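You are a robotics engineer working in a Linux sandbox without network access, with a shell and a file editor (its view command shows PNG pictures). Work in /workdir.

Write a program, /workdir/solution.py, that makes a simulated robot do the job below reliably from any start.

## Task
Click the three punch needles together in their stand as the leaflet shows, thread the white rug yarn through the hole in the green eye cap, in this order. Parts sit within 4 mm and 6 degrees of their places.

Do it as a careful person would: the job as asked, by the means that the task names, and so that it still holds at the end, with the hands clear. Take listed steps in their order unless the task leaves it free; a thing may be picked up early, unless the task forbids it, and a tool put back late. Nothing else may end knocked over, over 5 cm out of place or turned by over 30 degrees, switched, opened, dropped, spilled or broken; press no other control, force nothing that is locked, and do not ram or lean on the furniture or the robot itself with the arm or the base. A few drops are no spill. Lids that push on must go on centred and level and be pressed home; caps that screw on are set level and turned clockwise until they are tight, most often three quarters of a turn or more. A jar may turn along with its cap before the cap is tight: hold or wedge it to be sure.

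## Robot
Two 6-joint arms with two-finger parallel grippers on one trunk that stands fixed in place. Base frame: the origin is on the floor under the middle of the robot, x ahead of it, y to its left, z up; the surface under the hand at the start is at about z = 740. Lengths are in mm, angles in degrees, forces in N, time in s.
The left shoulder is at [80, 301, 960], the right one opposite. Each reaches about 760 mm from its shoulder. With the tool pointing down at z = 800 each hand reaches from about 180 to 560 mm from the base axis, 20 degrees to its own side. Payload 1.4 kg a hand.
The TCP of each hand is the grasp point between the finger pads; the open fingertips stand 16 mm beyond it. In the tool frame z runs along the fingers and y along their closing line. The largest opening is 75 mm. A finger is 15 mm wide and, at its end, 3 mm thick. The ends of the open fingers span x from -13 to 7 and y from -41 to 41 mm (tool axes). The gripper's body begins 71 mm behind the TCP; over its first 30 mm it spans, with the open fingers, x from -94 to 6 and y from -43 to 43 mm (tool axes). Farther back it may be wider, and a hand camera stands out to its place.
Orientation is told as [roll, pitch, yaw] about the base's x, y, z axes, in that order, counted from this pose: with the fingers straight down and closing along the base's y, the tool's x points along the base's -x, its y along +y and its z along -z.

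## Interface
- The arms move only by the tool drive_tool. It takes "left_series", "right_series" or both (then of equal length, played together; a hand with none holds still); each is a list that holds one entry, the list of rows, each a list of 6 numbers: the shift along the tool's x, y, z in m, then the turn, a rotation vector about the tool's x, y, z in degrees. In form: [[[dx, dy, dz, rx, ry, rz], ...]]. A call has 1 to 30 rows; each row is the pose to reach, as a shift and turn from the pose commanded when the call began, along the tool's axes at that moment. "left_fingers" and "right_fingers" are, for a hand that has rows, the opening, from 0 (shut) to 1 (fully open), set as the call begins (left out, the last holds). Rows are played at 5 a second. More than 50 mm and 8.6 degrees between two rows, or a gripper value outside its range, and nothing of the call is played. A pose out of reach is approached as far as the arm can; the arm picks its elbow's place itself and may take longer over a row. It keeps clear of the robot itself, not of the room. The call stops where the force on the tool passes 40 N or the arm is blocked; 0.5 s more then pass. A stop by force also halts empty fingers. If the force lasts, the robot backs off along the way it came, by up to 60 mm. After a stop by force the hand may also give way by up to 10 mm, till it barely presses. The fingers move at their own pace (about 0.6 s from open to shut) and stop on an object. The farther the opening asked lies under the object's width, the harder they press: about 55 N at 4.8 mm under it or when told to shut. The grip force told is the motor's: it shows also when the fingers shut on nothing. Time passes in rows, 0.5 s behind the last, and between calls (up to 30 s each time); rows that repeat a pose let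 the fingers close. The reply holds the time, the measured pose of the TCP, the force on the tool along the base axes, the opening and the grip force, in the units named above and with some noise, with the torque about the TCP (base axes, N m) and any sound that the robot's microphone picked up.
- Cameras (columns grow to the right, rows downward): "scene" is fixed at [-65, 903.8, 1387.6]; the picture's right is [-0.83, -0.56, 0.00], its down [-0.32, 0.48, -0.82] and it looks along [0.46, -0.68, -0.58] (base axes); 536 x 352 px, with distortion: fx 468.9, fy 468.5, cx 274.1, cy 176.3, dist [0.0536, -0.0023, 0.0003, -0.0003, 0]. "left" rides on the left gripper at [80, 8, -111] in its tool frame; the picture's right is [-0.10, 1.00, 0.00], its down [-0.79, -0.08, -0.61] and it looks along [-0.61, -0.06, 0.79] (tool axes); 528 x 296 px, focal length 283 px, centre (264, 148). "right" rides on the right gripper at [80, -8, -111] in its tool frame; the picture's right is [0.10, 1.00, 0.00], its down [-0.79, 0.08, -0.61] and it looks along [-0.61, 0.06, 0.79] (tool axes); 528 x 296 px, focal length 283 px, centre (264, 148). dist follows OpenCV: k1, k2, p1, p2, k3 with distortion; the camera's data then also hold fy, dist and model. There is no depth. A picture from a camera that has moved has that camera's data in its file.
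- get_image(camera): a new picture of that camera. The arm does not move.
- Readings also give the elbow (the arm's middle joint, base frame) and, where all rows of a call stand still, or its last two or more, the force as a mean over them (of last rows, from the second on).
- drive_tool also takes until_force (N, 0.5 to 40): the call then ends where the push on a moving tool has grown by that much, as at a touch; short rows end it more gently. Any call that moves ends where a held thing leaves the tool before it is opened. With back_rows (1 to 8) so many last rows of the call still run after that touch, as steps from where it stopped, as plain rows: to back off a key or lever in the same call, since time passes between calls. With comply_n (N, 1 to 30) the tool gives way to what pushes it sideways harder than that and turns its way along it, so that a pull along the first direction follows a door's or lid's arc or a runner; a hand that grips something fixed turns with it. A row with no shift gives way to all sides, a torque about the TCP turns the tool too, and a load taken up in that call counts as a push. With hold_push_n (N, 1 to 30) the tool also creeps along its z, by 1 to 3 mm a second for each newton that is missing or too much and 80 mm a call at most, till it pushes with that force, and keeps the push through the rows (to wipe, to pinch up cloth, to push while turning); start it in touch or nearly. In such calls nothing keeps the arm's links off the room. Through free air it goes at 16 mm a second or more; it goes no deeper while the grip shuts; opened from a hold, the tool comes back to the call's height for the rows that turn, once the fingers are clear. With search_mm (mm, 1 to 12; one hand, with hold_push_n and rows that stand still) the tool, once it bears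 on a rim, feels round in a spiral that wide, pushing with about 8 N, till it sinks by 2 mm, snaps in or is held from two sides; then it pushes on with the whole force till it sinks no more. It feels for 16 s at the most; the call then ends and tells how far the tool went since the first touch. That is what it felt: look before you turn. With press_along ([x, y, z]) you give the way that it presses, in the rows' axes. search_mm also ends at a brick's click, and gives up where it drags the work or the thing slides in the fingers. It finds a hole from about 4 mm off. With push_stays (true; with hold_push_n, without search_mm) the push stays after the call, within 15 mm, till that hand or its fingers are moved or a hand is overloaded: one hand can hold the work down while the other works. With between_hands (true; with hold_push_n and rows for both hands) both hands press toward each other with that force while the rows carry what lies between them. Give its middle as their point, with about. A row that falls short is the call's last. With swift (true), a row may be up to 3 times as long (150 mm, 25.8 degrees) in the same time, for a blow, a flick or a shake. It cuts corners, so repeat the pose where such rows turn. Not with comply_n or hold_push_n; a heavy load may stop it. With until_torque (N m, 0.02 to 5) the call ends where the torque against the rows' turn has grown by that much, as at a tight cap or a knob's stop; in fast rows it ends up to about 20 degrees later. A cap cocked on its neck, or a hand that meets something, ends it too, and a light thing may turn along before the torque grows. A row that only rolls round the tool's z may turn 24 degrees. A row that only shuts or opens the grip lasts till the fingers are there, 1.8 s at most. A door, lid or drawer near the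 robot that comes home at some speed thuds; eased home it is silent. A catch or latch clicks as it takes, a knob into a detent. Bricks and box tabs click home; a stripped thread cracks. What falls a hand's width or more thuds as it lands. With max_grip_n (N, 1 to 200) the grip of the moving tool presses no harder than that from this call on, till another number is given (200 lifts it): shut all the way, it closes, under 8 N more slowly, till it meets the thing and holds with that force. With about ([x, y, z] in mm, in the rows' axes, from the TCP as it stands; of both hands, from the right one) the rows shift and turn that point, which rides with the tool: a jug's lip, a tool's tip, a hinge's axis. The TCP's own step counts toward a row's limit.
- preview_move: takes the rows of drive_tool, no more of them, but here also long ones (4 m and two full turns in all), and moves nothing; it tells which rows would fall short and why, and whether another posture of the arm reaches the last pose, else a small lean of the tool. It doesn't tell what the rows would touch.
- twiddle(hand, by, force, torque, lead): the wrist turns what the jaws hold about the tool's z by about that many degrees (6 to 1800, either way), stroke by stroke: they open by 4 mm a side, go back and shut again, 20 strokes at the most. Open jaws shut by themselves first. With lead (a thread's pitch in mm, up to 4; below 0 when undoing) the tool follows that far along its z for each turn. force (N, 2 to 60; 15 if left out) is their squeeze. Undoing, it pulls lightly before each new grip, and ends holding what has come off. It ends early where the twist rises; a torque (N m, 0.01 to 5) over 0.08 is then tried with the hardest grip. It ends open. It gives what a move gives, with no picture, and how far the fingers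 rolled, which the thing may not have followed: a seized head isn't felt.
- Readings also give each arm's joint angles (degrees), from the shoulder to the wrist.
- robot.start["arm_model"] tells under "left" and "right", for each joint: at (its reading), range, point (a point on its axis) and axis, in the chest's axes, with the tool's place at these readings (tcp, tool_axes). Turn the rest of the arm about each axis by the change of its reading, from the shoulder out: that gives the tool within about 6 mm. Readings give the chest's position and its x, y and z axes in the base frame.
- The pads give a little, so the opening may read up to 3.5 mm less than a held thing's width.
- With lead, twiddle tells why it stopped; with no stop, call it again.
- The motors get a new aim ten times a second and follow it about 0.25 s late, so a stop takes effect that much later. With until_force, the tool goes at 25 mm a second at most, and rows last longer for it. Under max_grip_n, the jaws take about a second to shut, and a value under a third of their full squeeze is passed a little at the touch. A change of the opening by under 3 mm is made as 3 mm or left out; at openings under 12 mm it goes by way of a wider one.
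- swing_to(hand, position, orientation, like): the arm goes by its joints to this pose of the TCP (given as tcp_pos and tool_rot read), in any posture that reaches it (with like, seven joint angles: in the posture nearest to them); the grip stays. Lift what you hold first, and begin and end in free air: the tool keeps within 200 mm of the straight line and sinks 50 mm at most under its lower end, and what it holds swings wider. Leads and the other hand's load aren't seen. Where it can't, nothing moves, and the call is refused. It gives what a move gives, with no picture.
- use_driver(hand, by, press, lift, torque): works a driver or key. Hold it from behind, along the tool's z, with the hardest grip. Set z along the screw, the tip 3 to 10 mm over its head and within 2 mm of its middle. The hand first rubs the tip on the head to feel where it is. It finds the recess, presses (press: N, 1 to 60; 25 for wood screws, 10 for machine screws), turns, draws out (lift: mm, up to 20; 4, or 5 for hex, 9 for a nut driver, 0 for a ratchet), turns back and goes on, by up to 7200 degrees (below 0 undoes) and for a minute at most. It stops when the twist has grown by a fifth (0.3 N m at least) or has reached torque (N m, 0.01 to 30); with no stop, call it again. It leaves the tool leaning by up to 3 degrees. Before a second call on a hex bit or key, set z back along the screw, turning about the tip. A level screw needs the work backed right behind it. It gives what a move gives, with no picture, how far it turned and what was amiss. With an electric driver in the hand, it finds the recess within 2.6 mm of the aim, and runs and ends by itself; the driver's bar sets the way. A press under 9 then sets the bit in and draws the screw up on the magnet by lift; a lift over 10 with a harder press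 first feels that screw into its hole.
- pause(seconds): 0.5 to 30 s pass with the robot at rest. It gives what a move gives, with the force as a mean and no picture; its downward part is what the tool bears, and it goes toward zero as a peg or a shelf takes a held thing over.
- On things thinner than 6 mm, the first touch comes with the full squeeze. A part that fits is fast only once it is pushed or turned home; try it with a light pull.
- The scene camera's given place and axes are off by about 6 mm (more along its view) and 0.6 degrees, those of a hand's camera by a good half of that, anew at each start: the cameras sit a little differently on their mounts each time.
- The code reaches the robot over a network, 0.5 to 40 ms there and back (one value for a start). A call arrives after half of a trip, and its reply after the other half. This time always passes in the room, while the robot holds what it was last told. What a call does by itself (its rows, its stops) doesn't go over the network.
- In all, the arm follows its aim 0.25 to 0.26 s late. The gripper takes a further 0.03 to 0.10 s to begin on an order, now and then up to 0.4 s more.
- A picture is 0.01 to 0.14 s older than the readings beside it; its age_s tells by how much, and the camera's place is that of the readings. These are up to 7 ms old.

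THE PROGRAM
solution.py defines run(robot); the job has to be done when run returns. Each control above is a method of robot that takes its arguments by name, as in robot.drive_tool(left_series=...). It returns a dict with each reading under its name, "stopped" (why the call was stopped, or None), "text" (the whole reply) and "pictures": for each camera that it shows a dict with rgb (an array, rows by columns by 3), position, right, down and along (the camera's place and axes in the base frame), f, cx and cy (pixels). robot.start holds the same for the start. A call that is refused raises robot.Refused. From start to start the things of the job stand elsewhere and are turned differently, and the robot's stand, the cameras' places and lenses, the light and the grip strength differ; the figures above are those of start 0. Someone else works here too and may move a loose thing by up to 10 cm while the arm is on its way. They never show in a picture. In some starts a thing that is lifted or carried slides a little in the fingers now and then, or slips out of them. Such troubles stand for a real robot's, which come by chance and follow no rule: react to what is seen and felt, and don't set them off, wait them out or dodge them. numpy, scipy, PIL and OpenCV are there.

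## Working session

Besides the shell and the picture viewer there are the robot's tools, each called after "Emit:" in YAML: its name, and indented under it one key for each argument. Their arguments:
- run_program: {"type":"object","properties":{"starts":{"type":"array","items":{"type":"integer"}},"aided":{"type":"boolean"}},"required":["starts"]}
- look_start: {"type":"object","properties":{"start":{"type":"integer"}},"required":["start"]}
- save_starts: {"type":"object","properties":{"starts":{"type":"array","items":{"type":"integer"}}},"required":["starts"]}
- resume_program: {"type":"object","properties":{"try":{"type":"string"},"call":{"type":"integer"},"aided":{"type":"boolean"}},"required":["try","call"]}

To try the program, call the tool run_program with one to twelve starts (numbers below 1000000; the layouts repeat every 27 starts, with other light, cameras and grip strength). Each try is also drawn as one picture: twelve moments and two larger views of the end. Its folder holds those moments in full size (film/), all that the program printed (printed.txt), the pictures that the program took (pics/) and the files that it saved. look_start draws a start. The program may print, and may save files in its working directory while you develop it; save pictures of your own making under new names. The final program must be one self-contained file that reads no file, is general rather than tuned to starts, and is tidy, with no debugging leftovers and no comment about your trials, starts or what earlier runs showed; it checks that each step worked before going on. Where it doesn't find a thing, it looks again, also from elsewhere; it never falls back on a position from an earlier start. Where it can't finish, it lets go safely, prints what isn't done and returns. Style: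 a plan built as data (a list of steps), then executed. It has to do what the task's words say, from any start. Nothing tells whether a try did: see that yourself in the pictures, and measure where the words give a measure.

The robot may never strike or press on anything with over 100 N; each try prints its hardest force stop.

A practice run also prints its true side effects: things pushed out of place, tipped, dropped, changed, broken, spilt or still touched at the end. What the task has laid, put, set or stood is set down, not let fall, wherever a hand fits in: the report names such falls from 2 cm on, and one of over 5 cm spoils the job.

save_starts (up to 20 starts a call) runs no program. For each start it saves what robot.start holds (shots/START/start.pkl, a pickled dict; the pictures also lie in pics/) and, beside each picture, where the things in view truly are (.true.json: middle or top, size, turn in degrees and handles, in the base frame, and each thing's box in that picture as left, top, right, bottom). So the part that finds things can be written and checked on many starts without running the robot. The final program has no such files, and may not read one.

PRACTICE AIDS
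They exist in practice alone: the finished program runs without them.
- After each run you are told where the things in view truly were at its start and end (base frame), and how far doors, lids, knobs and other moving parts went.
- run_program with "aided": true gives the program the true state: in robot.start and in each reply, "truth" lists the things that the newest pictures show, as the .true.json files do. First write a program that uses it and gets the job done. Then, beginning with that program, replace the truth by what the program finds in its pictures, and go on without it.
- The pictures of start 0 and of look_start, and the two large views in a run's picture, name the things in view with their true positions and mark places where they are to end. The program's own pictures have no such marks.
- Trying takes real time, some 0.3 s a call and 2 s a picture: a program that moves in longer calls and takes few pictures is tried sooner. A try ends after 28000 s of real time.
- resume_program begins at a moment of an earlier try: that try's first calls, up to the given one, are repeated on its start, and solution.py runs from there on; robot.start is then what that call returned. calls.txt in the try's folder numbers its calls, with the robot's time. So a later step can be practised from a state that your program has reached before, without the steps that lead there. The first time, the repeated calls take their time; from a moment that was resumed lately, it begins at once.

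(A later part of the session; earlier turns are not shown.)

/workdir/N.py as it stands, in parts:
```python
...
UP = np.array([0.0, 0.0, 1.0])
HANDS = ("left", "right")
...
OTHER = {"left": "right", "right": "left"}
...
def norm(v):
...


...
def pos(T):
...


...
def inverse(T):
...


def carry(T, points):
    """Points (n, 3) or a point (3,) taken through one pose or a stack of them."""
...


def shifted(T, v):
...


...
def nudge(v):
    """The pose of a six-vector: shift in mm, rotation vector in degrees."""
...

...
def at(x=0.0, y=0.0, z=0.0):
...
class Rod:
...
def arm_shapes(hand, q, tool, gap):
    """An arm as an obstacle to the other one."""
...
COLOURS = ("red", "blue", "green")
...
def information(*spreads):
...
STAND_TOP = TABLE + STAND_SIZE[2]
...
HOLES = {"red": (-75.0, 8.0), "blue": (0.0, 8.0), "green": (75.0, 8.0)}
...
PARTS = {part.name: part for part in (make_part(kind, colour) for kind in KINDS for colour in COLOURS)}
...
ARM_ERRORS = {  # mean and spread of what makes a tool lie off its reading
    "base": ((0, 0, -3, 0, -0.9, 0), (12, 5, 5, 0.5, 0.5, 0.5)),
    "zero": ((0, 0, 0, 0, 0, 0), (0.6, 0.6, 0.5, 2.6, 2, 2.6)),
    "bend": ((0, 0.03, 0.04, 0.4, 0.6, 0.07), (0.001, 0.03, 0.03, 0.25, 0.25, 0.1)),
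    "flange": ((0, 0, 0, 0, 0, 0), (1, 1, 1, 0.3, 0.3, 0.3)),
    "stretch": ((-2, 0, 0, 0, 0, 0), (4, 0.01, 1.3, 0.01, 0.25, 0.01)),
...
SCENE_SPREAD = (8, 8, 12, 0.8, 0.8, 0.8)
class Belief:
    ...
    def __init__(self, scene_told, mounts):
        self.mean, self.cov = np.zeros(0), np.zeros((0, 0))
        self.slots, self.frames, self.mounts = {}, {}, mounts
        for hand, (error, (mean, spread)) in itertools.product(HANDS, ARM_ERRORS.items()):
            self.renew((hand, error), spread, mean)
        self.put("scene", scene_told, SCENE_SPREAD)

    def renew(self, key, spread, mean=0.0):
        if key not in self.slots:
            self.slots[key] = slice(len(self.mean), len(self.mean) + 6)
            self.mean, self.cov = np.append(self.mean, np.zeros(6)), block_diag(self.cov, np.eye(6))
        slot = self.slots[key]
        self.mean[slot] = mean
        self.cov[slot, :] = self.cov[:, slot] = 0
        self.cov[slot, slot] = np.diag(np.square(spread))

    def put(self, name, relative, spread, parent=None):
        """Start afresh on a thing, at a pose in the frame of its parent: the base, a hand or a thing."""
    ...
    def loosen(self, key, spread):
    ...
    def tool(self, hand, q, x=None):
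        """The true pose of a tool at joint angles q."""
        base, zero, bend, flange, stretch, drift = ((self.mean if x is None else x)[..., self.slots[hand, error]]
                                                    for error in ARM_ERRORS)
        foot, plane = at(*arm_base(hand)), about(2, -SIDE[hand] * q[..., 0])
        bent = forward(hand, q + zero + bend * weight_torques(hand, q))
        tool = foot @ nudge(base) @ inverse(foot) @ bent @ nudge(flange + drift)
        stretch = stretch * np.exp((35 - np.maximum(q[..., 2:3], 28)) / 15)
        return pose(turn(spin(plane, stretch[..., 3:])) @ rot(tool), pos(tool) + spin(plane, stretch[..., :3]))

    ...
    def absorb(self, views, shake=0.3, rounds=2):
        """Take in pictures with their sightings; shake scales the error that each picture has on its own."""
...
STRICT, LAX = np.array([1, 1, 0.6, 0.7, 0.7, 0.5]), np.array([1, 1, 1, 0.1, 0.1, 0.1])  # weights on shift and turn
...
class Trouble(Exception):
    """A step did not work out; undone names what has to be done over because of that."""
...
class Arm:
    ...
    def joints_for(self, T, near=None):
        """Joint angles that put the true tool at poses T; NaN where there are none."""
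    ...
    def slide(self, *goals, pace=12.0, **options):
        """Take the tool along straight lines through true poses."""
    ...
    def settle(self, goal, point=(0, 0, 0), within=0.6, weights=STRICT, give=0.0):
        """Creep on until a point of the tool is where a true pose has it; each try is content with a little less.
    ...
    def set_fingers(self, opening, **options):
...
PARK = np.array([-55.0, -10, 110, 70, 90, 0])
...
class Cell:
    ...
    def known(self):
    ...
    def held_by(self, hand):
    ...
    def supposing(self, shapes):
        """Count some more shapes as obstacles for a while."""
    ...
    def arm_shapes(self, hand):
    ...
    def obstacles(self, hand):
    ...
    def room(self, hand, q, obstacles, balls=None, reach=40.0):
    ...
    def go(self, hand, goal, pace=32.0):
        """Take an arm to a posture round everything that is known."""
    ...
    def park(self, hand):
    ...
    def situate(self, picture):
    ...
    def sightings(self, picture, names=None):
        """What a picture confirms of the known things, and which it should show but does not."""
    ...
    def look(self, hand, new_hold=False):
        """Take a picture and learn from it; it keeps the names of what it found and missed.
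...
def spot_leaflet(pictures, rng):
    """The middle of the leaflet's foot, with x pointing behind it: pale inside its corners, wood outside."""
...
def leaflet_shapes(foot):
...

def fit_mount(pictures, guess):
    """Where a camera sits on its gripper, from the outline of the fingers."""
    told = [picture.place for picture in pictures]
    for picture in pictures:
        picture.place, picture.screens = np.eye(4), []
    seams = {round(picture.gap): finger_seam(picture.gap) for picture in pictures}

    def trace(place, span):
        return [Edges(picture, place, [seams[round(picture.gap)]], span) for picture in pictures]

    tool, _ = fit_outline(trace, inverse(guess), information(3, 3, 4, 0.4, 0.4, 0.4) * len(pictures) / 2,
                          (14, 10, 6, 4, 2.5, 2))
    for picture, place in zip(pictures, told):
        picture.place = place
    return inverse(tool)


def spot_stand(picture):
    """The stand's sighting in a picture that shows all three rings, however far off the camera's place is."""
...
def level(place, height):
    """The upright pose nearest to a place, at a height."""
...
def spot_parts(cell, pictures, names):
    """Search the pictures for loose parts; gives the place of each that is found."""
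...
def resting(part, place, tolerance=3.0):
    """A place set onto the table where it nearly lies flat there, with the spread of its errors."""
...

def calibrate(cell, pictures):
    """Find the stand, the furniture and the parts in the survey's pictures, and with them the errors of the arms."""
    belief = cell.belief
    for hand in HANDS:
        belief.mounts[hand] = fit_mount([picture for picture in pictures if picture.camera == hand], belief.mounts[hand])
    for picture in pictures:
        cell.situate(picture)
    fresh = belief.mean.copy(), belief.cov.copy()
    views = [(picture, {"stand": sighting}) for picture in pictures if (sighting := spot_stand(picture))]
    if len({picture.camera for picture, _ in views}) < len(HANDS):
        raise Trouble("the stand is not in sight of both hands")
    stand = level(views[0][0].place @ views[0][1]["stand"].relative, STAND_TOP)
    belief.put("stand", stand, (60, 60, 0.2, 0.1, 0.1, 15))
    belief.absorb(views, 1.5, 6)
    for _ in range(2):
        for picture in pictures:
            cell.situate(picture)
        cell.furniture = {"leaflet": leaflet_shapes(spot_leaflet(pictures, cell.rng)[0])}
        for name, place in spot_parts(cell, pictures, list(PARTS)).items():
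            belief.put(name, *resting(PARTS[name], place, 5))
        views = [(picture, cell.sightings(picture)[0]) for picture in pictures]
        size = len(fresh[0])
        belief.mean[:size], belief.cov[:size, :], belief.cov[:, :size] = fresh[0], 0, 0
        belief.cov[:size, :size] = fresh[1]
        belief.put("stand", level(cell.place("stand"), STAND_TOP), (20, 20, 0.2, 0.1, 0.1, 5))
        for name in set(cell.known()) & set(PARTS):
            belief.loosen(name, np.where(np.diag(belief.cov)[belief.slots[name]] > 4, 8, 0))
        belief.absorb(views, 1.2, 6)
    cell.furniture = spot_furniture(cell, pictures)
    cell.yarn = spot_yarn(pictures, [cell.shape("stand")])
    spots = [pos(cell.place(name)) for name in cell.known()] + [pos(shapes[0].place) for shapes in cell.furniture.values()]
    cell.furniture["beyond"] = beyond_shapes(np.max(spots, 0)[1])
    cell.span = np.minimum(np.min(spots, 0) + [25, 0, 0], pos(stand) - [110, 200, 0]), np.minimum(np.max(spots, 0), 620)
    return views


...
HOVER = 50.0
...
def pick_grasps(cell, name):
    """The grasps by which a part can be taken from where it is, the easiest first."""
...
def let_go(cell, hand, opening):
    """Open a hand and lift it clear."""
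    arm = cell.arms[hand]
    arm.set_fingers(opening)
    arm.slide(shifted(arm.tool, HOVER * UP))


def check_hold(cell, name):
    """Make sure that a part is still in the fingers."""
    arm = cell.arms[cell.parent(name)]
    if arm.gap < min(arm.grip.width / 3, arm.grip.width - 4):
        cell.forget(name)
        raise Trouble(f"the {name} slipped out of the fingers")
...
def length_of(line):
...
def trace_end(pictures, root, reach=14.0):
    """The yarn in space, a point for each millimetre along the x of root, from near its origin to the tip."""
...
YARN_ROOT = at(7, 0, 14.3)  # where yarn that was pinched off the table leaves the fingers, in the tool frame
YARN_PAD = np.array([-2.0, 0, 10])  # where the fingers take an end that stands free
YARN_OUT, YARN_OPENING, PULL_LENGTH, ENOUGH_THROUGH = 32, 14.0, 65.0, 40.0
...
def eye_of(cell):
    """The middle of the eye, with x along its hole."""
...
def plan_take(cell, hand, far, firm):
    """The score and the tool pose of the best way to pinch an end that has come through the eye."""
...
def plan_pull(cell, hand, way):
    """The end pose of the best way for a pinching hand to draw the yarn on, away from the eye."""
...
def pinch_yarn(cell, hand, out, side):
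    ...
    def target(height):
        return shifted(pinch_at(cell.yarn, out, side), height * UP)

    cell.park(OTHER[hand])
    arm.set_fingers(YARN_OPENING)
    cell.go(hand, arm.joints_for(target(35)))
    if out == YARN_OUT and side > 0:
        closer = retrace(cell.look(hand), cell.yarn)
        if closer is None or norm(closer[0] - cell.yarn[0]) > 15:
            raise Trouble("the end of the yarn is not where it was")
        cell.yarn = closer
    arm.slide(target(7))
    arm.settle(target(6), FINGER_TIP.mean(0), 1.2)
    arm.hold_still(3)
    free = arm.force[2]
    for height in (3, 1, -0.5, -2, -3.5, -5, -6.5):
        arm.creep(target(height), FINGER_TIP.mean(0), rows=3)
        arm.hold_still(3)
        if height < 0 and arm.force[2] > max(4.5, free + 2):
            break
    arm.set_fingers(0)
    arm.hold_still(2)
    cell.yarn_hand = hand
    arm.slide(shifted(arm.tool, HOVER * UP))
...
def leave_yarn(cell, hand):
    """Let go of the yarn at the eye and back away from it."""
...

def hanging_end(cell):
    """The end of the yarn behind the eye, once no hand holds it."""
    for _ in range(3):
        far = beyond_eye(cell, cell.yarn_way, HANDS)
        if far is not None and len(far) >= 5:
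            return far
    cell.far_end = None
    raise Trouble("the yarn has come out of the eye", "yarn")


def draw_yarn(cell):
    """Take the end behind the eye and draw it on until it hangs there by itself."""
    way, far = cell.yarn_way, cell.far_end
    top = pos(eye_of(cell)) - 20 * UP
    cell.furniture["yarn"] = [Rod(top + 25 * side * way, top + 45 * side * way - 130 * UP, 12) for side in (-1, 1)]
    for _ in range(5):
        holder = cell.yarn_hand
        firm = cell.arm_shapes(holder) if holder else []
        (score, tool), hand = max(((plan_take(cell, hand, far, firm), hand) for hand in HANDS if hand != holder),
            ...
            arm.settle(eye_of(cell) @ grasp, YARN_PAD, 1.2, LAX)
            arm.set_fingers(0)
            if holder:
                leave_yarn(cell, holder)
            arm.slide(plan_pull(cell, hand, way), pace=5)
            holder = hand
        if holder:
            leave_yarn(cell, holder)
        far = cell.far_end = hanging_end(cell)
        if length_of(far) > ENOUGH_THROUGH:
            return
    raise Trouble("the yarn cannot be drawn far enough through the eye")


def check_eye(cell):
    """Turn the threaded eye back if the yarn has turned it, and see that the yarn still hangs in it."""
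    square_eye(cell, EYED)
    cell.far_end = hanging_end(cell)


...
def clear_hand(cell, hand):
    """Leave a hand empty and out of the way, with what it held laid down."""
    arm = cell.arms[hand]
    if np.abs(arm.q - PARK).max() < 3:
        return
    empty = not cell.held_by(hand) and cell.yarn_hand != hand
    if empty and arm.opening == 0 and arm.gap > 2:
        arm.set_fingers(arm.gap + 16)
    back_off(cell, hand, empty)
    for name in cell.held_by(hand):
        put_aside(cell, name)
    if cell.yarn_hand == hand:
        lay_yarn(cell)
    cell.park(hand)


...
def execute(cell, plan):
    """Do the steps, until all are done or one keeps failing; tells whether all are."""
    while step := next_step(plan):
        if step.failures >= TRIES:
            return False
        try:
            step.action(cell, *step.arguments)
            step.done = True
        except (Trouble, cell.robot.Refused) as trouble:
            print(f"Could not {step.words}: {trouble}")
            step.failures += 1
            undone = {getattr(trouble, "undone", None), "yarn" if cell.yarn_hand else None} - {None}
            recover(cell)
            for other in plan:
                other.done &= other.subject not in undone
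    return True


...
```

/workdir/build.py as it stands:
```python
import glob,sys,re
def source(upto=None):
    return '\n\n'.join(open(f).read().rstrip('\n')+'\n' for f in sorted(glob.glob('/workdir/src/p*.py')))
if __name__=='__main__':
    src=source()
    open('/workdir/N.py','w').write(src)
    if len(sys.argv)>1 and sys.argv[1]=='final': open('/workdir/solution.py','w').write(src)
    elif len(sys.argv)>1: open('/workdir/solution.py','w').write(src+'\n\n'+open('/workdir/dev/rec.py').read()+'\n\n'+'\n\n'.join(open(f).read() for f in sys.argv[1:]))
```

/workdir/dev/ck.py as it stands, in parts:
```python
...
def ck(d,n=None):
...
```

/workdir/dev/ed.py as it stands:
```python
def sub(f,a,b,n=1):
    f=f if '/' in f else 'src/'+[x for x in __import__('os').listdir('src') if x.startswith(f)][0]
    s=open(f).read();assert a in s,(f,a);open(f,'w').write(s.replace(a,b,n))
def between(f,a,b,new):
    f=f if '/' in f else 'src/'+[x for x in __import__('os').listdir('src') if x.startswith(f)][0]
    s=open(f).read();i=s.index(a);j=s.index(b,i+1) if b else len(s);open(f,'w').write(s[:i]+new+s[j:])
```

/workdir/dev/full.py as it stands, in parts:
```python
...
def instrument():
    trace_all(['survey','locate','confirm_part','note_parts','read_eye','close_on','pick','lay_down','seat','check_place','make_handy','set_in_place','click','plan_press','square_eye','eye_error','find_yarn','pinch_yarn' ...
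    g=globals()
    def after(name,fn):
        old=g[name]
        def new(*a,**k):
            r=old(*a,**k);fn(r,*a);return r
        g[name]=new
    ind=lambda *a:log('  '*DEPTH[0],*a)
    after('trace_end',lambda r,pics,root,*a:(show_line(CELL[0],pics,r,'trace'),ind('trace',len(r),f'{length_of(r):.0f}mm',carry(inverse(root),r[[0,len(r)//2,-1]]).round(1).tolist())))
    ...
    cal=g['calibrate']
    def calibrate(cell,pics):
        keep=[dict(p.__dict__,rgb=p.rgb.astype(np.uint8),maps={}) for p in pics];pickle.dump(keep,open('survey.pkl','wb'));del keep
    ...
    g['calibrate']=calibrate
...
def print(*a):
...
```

```bash
cd /workdir && export OMP_NUM_THREADS=1 OPENBLAS_NUM_THREADS=1
python3 - <<'E'
import sys;sys.path.insert(0,'dev')
from ed import *
sub('p5','"flange": ((0, 0, 0, 0, 0, 0), (1, 1, 1, 0.3, 0.3, 0.3))','"flange": ((0.7, 0.1, -0.5, 0, 0.1, 0), (0.8, 0.6, 0.8, 0.25, 0.25, 0.2))')
between('p8_s','def fit_mount(','    told = [','''def fit_mount(pictures, guess, doubt):
    """Where a camera sits on its gripper, from the outline of the fingers; the guess is good to about doubt."""
''')
sub('p8_s','''information(3, 3, 4, 0.4, 0.4, 0.4) * len(pictures) / 2,
                          (14, 10, 6, 4, 2.5, 2))''','''information(*[doubt] * 3, 0.4, 0.4, 0.4) * len(pictures) / 2,
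                          np.geomspace(4.5 * doubt, 2, 6))''')
between('p8_s','def calibrate(','    cell.furniture = spot_furniture','''def calibrate(cell, pictures):
    """Find the stand, the furniture and the parts in the survey's pictures, and with them the errors of the arms.

    The first round lets the arms' own motion tell where their cameras sit; the second begins from there.
    """
    belief = cell.belief
    own = {hand: [picture for picture in pictures if picture.camera == hand] for hand in HANDS}
    for hand in HANDS:
        belief.mounts[hand] = fit_mount(own[hand], cell.told_mounts[hand], 3.3)
    belief.reset_arms(5.0)
    for picture in pictures:
        cell.situate(picture)
    views = [(picture, {"stand": sighting}) for picture in pictures if (sighting := spot_stand(picture))]
    if len({picture.camera for picture, _ in views}) < len(HANDS):
        raise Trouble("the stand is not in sight of both hands")
    stand = level(views[0][0].place @ views[0][1]["stand"].relative, STAND_TOP)
    belief.put("stand", stand, (60, 60, 0.2, 0.1, 0.1, 15))
    belief.absorb(views, 1.5, 6)
    for first in (True, False):
        for picture in pictures:
            cell.situate(picture)
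        cell.furniture = {"leaflet": leaflet_shapes(spot_leaflet(pictures, cell.rng)[0])}
        for name, place in spot_parts(cell, pictures, list(PARTS)).items():
            belief.put(name, *resting(PARTS[name], place, 5))
        views = [(picture, cell.sightings(picture)[0]) for picture in pictures]
        for hand in () if first else HANDS:
            belief.mounts[hand] = fit_mount(own[hand], nudge(belief.error(hand, "flange")) @ belief.mounts[hand], 1.3)
        belief.reset_arms(5.0 * first)
        belief.put("stand", level(cell.place("stand"), STAND_TOP), (20, 20, 0.2, 0.1, 0.1, 5))
        for name in set(cell.known()) & set(PARTS):
            belief.loosen(name, np.where(np.diag(belief.cov)[belief.slots[name]] > 4, 8, 0))
        belief.absorb(views, 1.2, 6)
    for picture in pictures:
        cell.situate(picture)
''')
between('p5','        for hand, (error, (mean, spread)) in itertools','    def renew(','''        self.reset_arms()
        self.put("scene", scene_told, SCENE_SPREAD)

    def reset_arms(self, flange_doubt=0.0):
        for hand, (error, (mean, spread)) in itertools.product(HANDS, ARM_ERRORS.items()):
            self.renew((hand, error), spread, mean)
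        for hand in HANDS:
            self.loosen((hand, "flange"), np.repeat([flange_doubt, 0], 3))

    def error(self, hand, kind, x=None):
        return (self.mean if x is None else x)[..., self.slots[hand, kind]]

''')
sub('p5','''((self.mean if x is None else x)[..., self.slots[hand, error]]
                                                    for error in ARM_ERRORS)''','''(self.error(hand, kind, x) for kind in ARM_ERRORS)''')
# ---- yarn
sub('pc','''        if closer is None or norm(closer[0] - cell.yarn[0]) > 15:
            raise Trouble("the end of the yarn is not where it was")
        cell.yarn = closer
''','''        if closer is not None and norm(closer[0] - cell.yarn[0]) < 15:
            cell.yarn = closer
''')
sub('pc','for height in (3, 1, -0.5, -2, -3.5, -5, -6.5):','for height in (3, 1, -0.5, -2, -3.5, -5, -6.5, -8, -10):')
sub('pc','''    arm.slide(shifted(arm.tool, HOVER * UP))
    return carry(inverse(arm.tool), trace_end([cell.look(hand)], arm.tool @ YARN_ROOT))
''','''    arm.slide(shifted(arm.tool, HOVER * UP))
    first = cell.look(hand)
    arm.slide(max((arm.tool @ at(0, side, -10) for side in (-15, 15)),
                  key=lambda tool: np.nan_to_num(cell.room(hand, arm.joints_for(tool), cell.obstacles(hand)), nan=-99)))
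    second = cell.look(hand)
    first.place = second.place  # only what has come along with the hand shows alike in both
    return carry(inverse(arm.tool), trace_end([first, second], arm.tool @ YARN_ROOT))
''')
between('pc','def draw_yarn(','def check_eye(','''def take_over(cell, hand, tool):
    """Pinch the end behind the eye with a hand at a pose; if something is in its way, it draws back and tells so."""
    arm, grasp = cell.arms[hand], inverse(eye_of(cell)) @ tool
    arm.set_fingers(YARN_OPENING)
    cell.go(hand, arm.joints_for(tool @ at(z=-30)))
    cell.look(hand)
    try:
        arm.slide(eye_of(cell) @ grasp @ at(z=-10), pace=6)
        cell.look(hand)
        arm.slide(eye_of(cell) @ grasp, pace=4)
        arm.settle(eye_of(cell) @ grasp, YARN_PAD, 1.2, LAX)
    except Trouble:
        arm.slide(arm.tool @ at(z=-30), pace=6)
        cell.park(hand)
        return False
    arm.set_fingers(0)
    return True


def draw_yarn(cell):
    """Take the end behind the eye and draw it on until it hangs there by itself."""
    way, top, refusals = cell.yarn_way, pos(eye_of(cell)) - 20 * UP, 0
    cell.furniture["yarn"] = [Rod(top + 25 * side * way, top + 45 * side * way - 130 * UP, 12) for side in (-1, 1)]
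    far = cell.far_end if cell.yarn_hand else hanging_end(cell)
    for _ in range(7):
        holder = cell.yarn_hand
        if not holder and length_of(far) > ENOUGH_THROUGH:
            return
        firm = cell.arm_shapes(holder) if holder else []
        (score, tool), hand = max(((plan_take(cell, hand, far, firm), hand) for hand in HANDS if hand != holder),
                                  key=lambda offer: offer[0][0])
        if score > (0.08 if holder else 0) and not (holder and refusals > 1):
            if not holder:
                cell.park(OTHER[hand])
            if not take_over(cell, hand, tool):
                refusals += 1
                continue
            if holder:
                leave_yarn(cell, holder)
            cell.yarn_hand = hand
            cell.arms[hand].slide(plan_pull(cell, hand, way), pace=5)
        if cell.yarn_hand:
            leave_yarn(cell, cell.yarn_hand)
        far = hanging_end(cell)
    raise Trouble("the yarn cannot be drawn far enough through the eye")


''')
sub('pc','''    cell.far_end = None
    raise Trouble("the yarn has come out''','''    cell.far_end = None
    cell.furniture.pop("yarn", None)
    raise Trouble("the yarn has come out''')
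sub('pc','    cell.far_end = hanging_end(cell)','    hanging_end(cell)')
sub('pd','''    empty = not cell.held_by(hand) and cell.yarn_hand != hand
''','''    if cell.yarn_hand == hand and cell.far_end is not None:
        return leave_yarn(cell, hand)
    empty = not cell.held_by(hand) and cell.yarn_hand != hand
''')
sub('pd','''"yarn" if cell.yarn_hand else None} - {None}''','''"yarn" if cell.far_end is None else None} - {None}''')
sub('dev/full.py',"'leave_yarn',","'leave_yarn','take_over',")
E
python3 build.py && cd dev && cat t_find.py && cat > t_reach.py <<'E'
from ck import *
for d in sys.argv[1:]:
    c=ck(d)
    for a in c.arms.values(): a.motor=PARK.copy()
    out=[]
    for n in PARTS:
        if n not in c.known(): out.append(f'{n} ?');continue
        t=time.time();g=pick_grasps(c,n)
        feet=[carry(c.place("stand"),[*HOLES[k],0]) for k in COLOURS if not n.startswith(k) or n.endswith('cap')]
        with c.supposing([Rod(f,f+110*UP,14) for f in feet]): l=pick_grasps(c,n) if not n.endswith('point') else g
        s=g[0].score if g else 0;sl=l[0].score if l else 0
        if min(s,sl)<.3: out.append(f'{n} {pos(c.place(n))[:2].round()} now {s:.2f} later {sl:.2f} '+(f'{g[0].hand[0]} w{g[0].grip.width} d{g[0].grip.depth} k{g[0].grip.skew} p{g[0].pitch} r{g[0].roll:.0f}' if g else '')+f' {time.time()-t:.0f}s')
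    print(d,*out,sep='\n   ')
E
python3 t_reach.py 033_start1 033_start2 033_start4 033_start7 033_start9 033_start18
```

```text
from load import *
import plot
def one(d):
    s=int(d.split('start')[1])%27;cell,pics=load_survey(d);t=time.time();views=calibrate(cell,pics);T=TR.truth(s);out=[f'{d} {time.time()-t:.0f}s']
    for p,f in views: p.found=f
    for n in THINGS:
        if n not in cell.known(): out.append(n+' MISSING');continue
        P=cell.place(n);e=centre_of(n,P)-T[tname(n)]['centre']
        out.append(f"{n[0]+n[-3:]}{np.round(e,1).tolist()} t{angle_between(P[:3,2],UP)-T[tname(n)]['tilt']:.0f} v{sum(n in f for _,f in views)}")
    plot.grid([draw(cell,p,scale=1) for p in pics],3,f'/workdir/v/f{s}.png')
    pickle.dump((cell.belief,[p.place for p in pics]),open(f'/workdir/runs/{d}/belief.pkl','wb'))
    return ' | '.join(out)
if __name__=='__main__':
    from multiprocessing import Pool
    for o in Pool(2).imap(one,[a.split('/')[-1] for a in sys.argv[1:]]): print(o)
033_start1
   blue point ?
   blue handle [697. 161.] now 0.13 later 0.13 l w17 d8 k20 p-46 r100 4s
033_start2
   red point [592. 182.] now 0.07 later 0.07 l w3 d4 k-35 p-90 r100 1s
   blue point [620. 221.] now 0.11 later 0.11 l w15.5 d6.1 k0.0 p-90 r80 1s
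   green point [685. 141.] now 0.00 later 0.00  1s
   blue handle [668.  45.] now 0.27 later 0.12 l w19.6 d8 k0 p-46 r90 4s
033_start4
   red point [587. 210.] now 0.22 later 0.22 l w15.5 d4 k0 p-90 r80 2s
033_start7
   red handle [579. 131.] now 0.03 later 0.03 l w17 d8 k-35 p-90 r90 4s
   green handle [595.   6.] now 0.17 later 0.17 l w19.6 d8 k20 p-55 r80 4s
   blue cap ?
033_start9
033_start18
   red point [508. 512.] now 0.23 later 0.23 l w3 d6 k0 p-90 r90 2s
   green handle [616. 128.] now 0.08 later 0.08 l w19.6 d8 k0 p-90 r70 4s
   red cap ?
   blue cap [276. 232.] now 0.00 later 0.00  0s
```

```bash
cd /workdir; ls; wc -l src/*; ls dev; ls runs | tail -8
```

```text
N.py
__pycache__
build.py
cal2_0.pkl
cal2_18.pkl
cal2_22.pkl
cal2_5.pkl
cal2_6.pkl
cal2_9.pkl
cal_0.pkl
cal_18.pkl
cal_22.pkl
cal_5.pkl
cal_6.pkl
cal_9.pkl
dev
kin.py
kin0.py
mont.py
pics
plot.py
runs
shots
solution.py
src
src_c3
src_c6
src_c7
start0
t1.py
truth.py
v
    14 src/p0_head.py
   211 src/p1_geom.py
   117 src/p2_room.py
   319 src/p3_sight.py
    85 src/p4_things.py
   132 src/p5_belief.py
   192 src/p6_arm.py
   268 src/p7_cell.py
   159 src/p8_a_furniture.py
   334 src/p8_survey.py
   220 src/p9_grasps.py
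   275 src/pa_steps.py
   151 src/pb_yarn.py
   292 src/pc_thread.py
   133 src/pd_plan.py
  2902 total
band.py
body.py
cal1.py
cal2.py
cal3.py
cal4.py
cal5.py
cal6.py
cal7.py
calib.py
calls.py
ck.py
crops.py
ed.py
exp1.py
exp2.py
exp3.py
exp4.py
exp5.py
exp6.py
fake.py
fine.py
fine2.py
fine3.py
fine4.py
full.py
load.py
looks.py
push.py
rec.py
stiff.py
stiff2.py
survey.py
t_a.py
t_aim.py
t_b.py
t_bev.py
t_bev2.py
t_body.py
t_c.py
t_d.py
t_e.py
t_eye.py
t_feed.py
t_feed2.py
t_feed3.py
t_find.py
t_furn.py
t_green.py
t_lead.py
t_leaf.py
t_mosaic.py
t_mount.py
t_mount2.py
t_plan.py
t_reach.py
t_y2.py
t_yarn.py
t_z.py
trace.py
x_play.py
ylib.py
031_start18
032_start18
033_start1
033_start18
033_start2
033_start4
033_start7
033_start9
```

```bash
cd /workdir; cat dev/t_reach.py; echo ------; cat dev/t_find.py; echo -----; cat dev/full.py; echo ----; cat dev/ck.py
```

```text
from ck import *
for d in sys.argv[1:]:
    c=ck(d)
    for a in c.arms.values(): a.motor=PARK.copy()
    out=[]
    for n in PARTS:
        if n not in c.known(): out.append(f'{n} ?');continue
        t=time.time();g=pick_grasps(c,n)
        feet=[carry(c.place("stand"),[*HOLES[k],0]) for k in COLOURS if not n.startswith(k) or n.endswith('cap')]
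        with c.supposing([Rod(f,f+110*UP,14) for f in feet]): l=pick_grasps(c,n) if not n.endswith('point') else g
        s=g[0].score if g else 0;sl=l[0].score if l else 0
        if min(s,sl)<.3: out.append(f'{n} {pos(c.place(n))[:2].round()} now {s:.2f} later {sl:.2f} '+(f'{g[0].hand[0]} w{g[0].grip.width} d{g[0].grip.depth} k{g[0].grip.skew} p{g[0].pitch} r{g[0].roll:.0f}' if g else '')+f' {time.time()-t:.0f}s')
    print(d,*out,sep='\n   ')
------
from load import *
import plot
def one(d):
    s=int(d.split('start')[1])%27;cell,pics=load_survey(d);t=time.time();views=calibrate(cell,pics);T=TR.truth(s);out=[f'{d} {time.time()-t:.0f}s']
    for p,f in views: p.found=f
    for n in THINGS:
        if n not in cell.known(): out.append(n+' MISSING');continue
        P=cell.place(n);e=centre_of(n,P)-T[tname(n)]['centre']
        out.append(f"{n[0]+n[-3:]}{np.round(e,1).tolist()} t{angle_between(P[:3,2],UP)-T[tname(n)]['tilt']:.0f} v{sum(n in f for _,f in views)}")
    plot.grid([draw(cell,p,scale=1) for p in pics],3,f'/workdir/v/f{s}.png')
    pickle.dump((cell.belief,[p.place for p in pics]),open(f'/workdir/runs/{d}/belief.pkl','wb'))
    return ' | '.join(out)
if __name__=='__main__':
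    from multiprocessing import Pool
    for o in Pool(2).imap(one,[a.split('/')[-1] for a in sys.argv[1:]]): print(o)
-----
def show_line(cell,pics,line,tag):
    ims=[]
    for p in pics:
        u=np.round(np.clip(p.project(line[len(line)//2]),0,p.size)).astype(int);h=45;s=3
        im=cv2.copyMakeBorder(p.rgb.clip(0,255).astype(np.uint8)[...,::-1],300,300,300,300,0)
        im=cv2.resize(im[u[1]+300-h:u[1]+300+h,u[0]+300-h:u[0]+300+h],None,fx=s,fy=s,interpolation=cv2.INTER_CUBIC)
        ring=np.vstack([carry(cell.place(n),EYE_CENTRE*UP+EYE_RADIUS*heading(np.arange(0,360,45.))[:,[2,0,1]]) for n in cell.known() if n.endswith('cap')])
        for P,c in ((line[::2],(0,0,255)),(ring,(0,255,255))):
            for v in p.project(P): cv2.circle(im,tuple(int(x) for x in np.round(np.clip((v-u+h+.5)*s-.5,-999,999))),1,c,-1)
        ims.append(im)
    cv2.imwrite(f'y{SHOT[0]:03d}_{tag}.png',np.vstack(ims+[0*ims[0]]*(3-len(ims))))
CELL=[None]
def instrument():
    trace_all(['survey','locate','confirm_part','note_parts','read_eye','close_on','pick','lay_down','seat','check_place','make_handy','set_in_place','click','plan_press','square_eye','eye_error','find_yarn','pinch_yarn','lay_yarn','take_yarn','beyond_eye','feed_yarn','draw_yarn','leave_yarn','take_over','recover','put_aside','find_stand','check_eye'])
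    g=globals()
    def after(name,fn):
        old=g[name]
        def new(*a,**k):
            r=old(*a,**k);fn(r,*a);return r
        g[name]=new
    ind=lambda *a:log('  '*DEPTH[0],*a)
    after('trace_end',lambda r,pics,root,*a:(show_line(CELL[0],pics,r,'trace'),ind('trace',len(r),f'{length_of(r):.0f}mm',carry(inverse(root),r[[0,len(r)//2,-1]]).round(1).tolist())))
    after('plan_feed',lambda r,cell,hand,held:ind('feed',hand,round(r[0],2),None if r[1] is None else ('out' if r[1]@eye_of(cell)[:3,0]>0 else 'in',round(angle_between(r[2][:,2],-UP)))))
    after('eye_error',lambda r,cell,n:ind('eye error',round(r,1)))
    after('best_direct',lambda r,*a:ind('direct',r.hand,r.pitch,r.roll,round(r.score,2)))
    after('find_yarn',lambda r,cell:ind('yarn end',cell.yarn[0].round(),'dir',round(bearing(cell.yarn[0]-point_along(cell.yarn,40))),'len',round(length_of(cell.yarn))))
    after('beyond_eye',lambda r,*a:ind('beyond',None if r is None else round(length_of(r))))
    cal=g['calibrate']
    def calibrate(cell,pics):
        keep=[dict(p.__dict__,rgb=p.rgb.astype(np.uint8),maps={}) for p in pics];pickle.dump(keep,open('survey.pkl','wb'));del keep
        cal(cell,pics);log('known',len(cell.known()),'missing',set(THINGS)-set(cell.known()),'furniture',list(cell.furniture),np.round(cell.fits,2),'yarn',None if cell.yarn is None else (cell.yarn[0].round(),round(length_of(cell.yarn))))
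    g['calibrate']=calibrate
    def stepped(fn):
        def call(cell,*a):
            checkpoint(cell,f'{cell.robot.n:04d}',[(s.words,s.done,s.failures) for s in PLANNED[0]]);return fn(cell,*a)
        return call
    for n in ('make_handy','set_in_place','click','square_eye','take_yarn','feed_yarn','draw_yarn','check_eye'): g[n]=stepped(g[n])
    ex=g['execute']
    def execute(cell,plan): PLANNED[0]=plan;CELL[0]=cell;return ex(cell,plan)
    g['execute']=execute
PLANNED=[[]];real_run=run
def print(*a):
    if not a[0].startswith('Not done'): log('PRINT',*a)
def run(robot):
    import builtins
    robot=Recorder(robot);instrument();t=time.process_time()
    try:
        if RESUME:
            cell,done=restore(robot,RESUME);plan=[Step("look the table over",survey,done=True)]+make_plan(cell)
            for s in plan: s.done=any(w==s.words and d for w,d,_ in done)
            FIX(cell);execute(cell,plan)
        else: real_run(robot)
    except Exception: log(traceback.format_exc());builtins.print(traceback.format_exc()[-200:])
    left=[s.words for s in PLANNED[0] if not s.done]
    msg=f'END calls {robot.n} t {robot.last["time"]:.0f} cpu {time.process_time()-t:.0f} fails {sum(s.failures for s in PLANNED[0])} left {len(left)} {left[:1]}';log(msg);builtins.print(msg)
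RESUME=None
def FIX(cell): pass
----
from looks import *
import glob,plot,os
def ck(d,n=None):
    fs=sorted(glob.glob(f'/workdir/runs/{d}/ck_*.pkl'));f=fs[0] if n is None else [x for x in fs if int(x[-8:-4])<=n][-1]
    return Un(open(f,'rb')).load()[1]
def plan_image(cell,pics,s=None):
    for p in pics: cell.situate(p)
    tot=w=0
    for p in pics:
        im,k=in_plan(p,p.rgb,TABLE+5);k=k**3;tot=tot+im*k[...,None];w=w+k[...,None]
    im=cv2.resize((tot/(w+1e-9)).clip(0,255).astype(np.uint8)[...,::-1],None,fx=1.5,fy=1.5)
    px=lambda P:np.round(((np.asarray(P)[...,:2]-PLAN_CORNER)/PLAN_STEP+.5)*1.5).astype(np.int32)
    for n,shapes in list(cell.furniture.items())+[('stand',[cell.shape('stand')])]:
        for b in shapes:
            if isinstance(b,Box): cv2.polylines(im,[cv2.convexHull(px(carry(b.place,np.array(list(itertools.product((-.5,.5),repeat=3)))*b.size)))],True,{'leaflet':(255,0,0),'skein':(0,0,255),'point block':(0,160,0),'handle rest':(255,0,255)}.get(n,(0,255,255)),1)
    for n in cell.known():
        if n in PARTS: cv2.circle(im,tuple(px(pos(cell.place(n)))),9,(0,0,0),1)
    if cell.yarn is not None: cv2.polylines(im,[px(cell.yarn)],False,(0,0,255),1);cv2.circle(im,tuple(px(cell.yarn[0])),4,(255,0,0),1)
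    im=np.ascontiguousarray(np.rot90(im[:,::1][::-1],1)[:, :])
    if s is not None: cv2.putText(im,str(s),(5,20),0,.7,(0,0,255),2)
    return im
def draw_boxes(cell,p,names=None,scale=1.5):
    im=cv2.resize(p.rgb.clip(0,255).astype(np.uint8)[...,::-1],None,fx=scale,fy=scale,interpolation=cv2.INTER_CUBIC)
    C=np.array(list(itertools.product((-.5,.5),repeat=3)))
    for n,shapes in cell.furniture.items():
        if names and n not in names: continue
        for b in shapes:
            if not isinstance(b,Box): continue
            for a,c in itertools.combinations(C,2):
                if np.abs(a-c).sum()==1:
                    P=carry(b.place,np.linspace(a,c,80)*b.size);P=P[p.local(P)[:,2]>20]
                    for u in p.project(P): cv2.circle(im,tuple(int(x) for x in np.round(np.clip((u+.5)*scale-.5,-9999,9999))),1,{'leaflet':(255,0,0),'skein':(0,0,255),'point block':(0,160,0),'handle rest':(255,0,255)}.get(n,(0,255,255)),-1)
    return im
def edge_crop(cell,p,n,half=40,scale=4):
    T=cell.belief.place(n,p.postures);o=OTHER[p.camera]
    sh=[THINGS[x].shape(cell.belief.place(x,p.postures)) for x in cell.known() if x!=n]+cell.screens()+arm_shapes(o,p.postures[o],cell.arms[o].tool,cell.arms[o].gap)
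    s=cell.sight(p,n,cell.belief.doubts(p,[n])[n],sh);T=p.place@s.relative;th=cell.thing(n)
    E=th.trace(p,T,2,sh);c=carry(T,th.middles().mean(0));u=np.round(p.project(c)).astype(int);im=crop(p,c,half,scale)
    px=lambda v:tuple(int(x) for x in np.round((v-u+half+.5)*scale-.5))
    own=[] if th.stages is None else [Lathe(T,th.stages+[.4,-.4,-.8])]
    for d in th.drums:
        P=carry(T,d.outline(carry(inverse(T),pos(p.place)))[0]);P=P[p.shows(P,3)];P=P[~hidden_by(sh+own,pos(p.place),P)]
        for v in p.project(P): cv2.circle(im,px(v),1,(0,0,255),-1)
    for v,m in zip(p.project(carry(T,E.points)),E.misses(T)): cv2.circle(im,px(v),1,(0,255,0) if abs(m)<1.1 else (0,255,255),-1)
    cv2.putText(im,f'{s.hits}/{s.looked}',(3,14),0,.5,(255,255,255),1);return im
```

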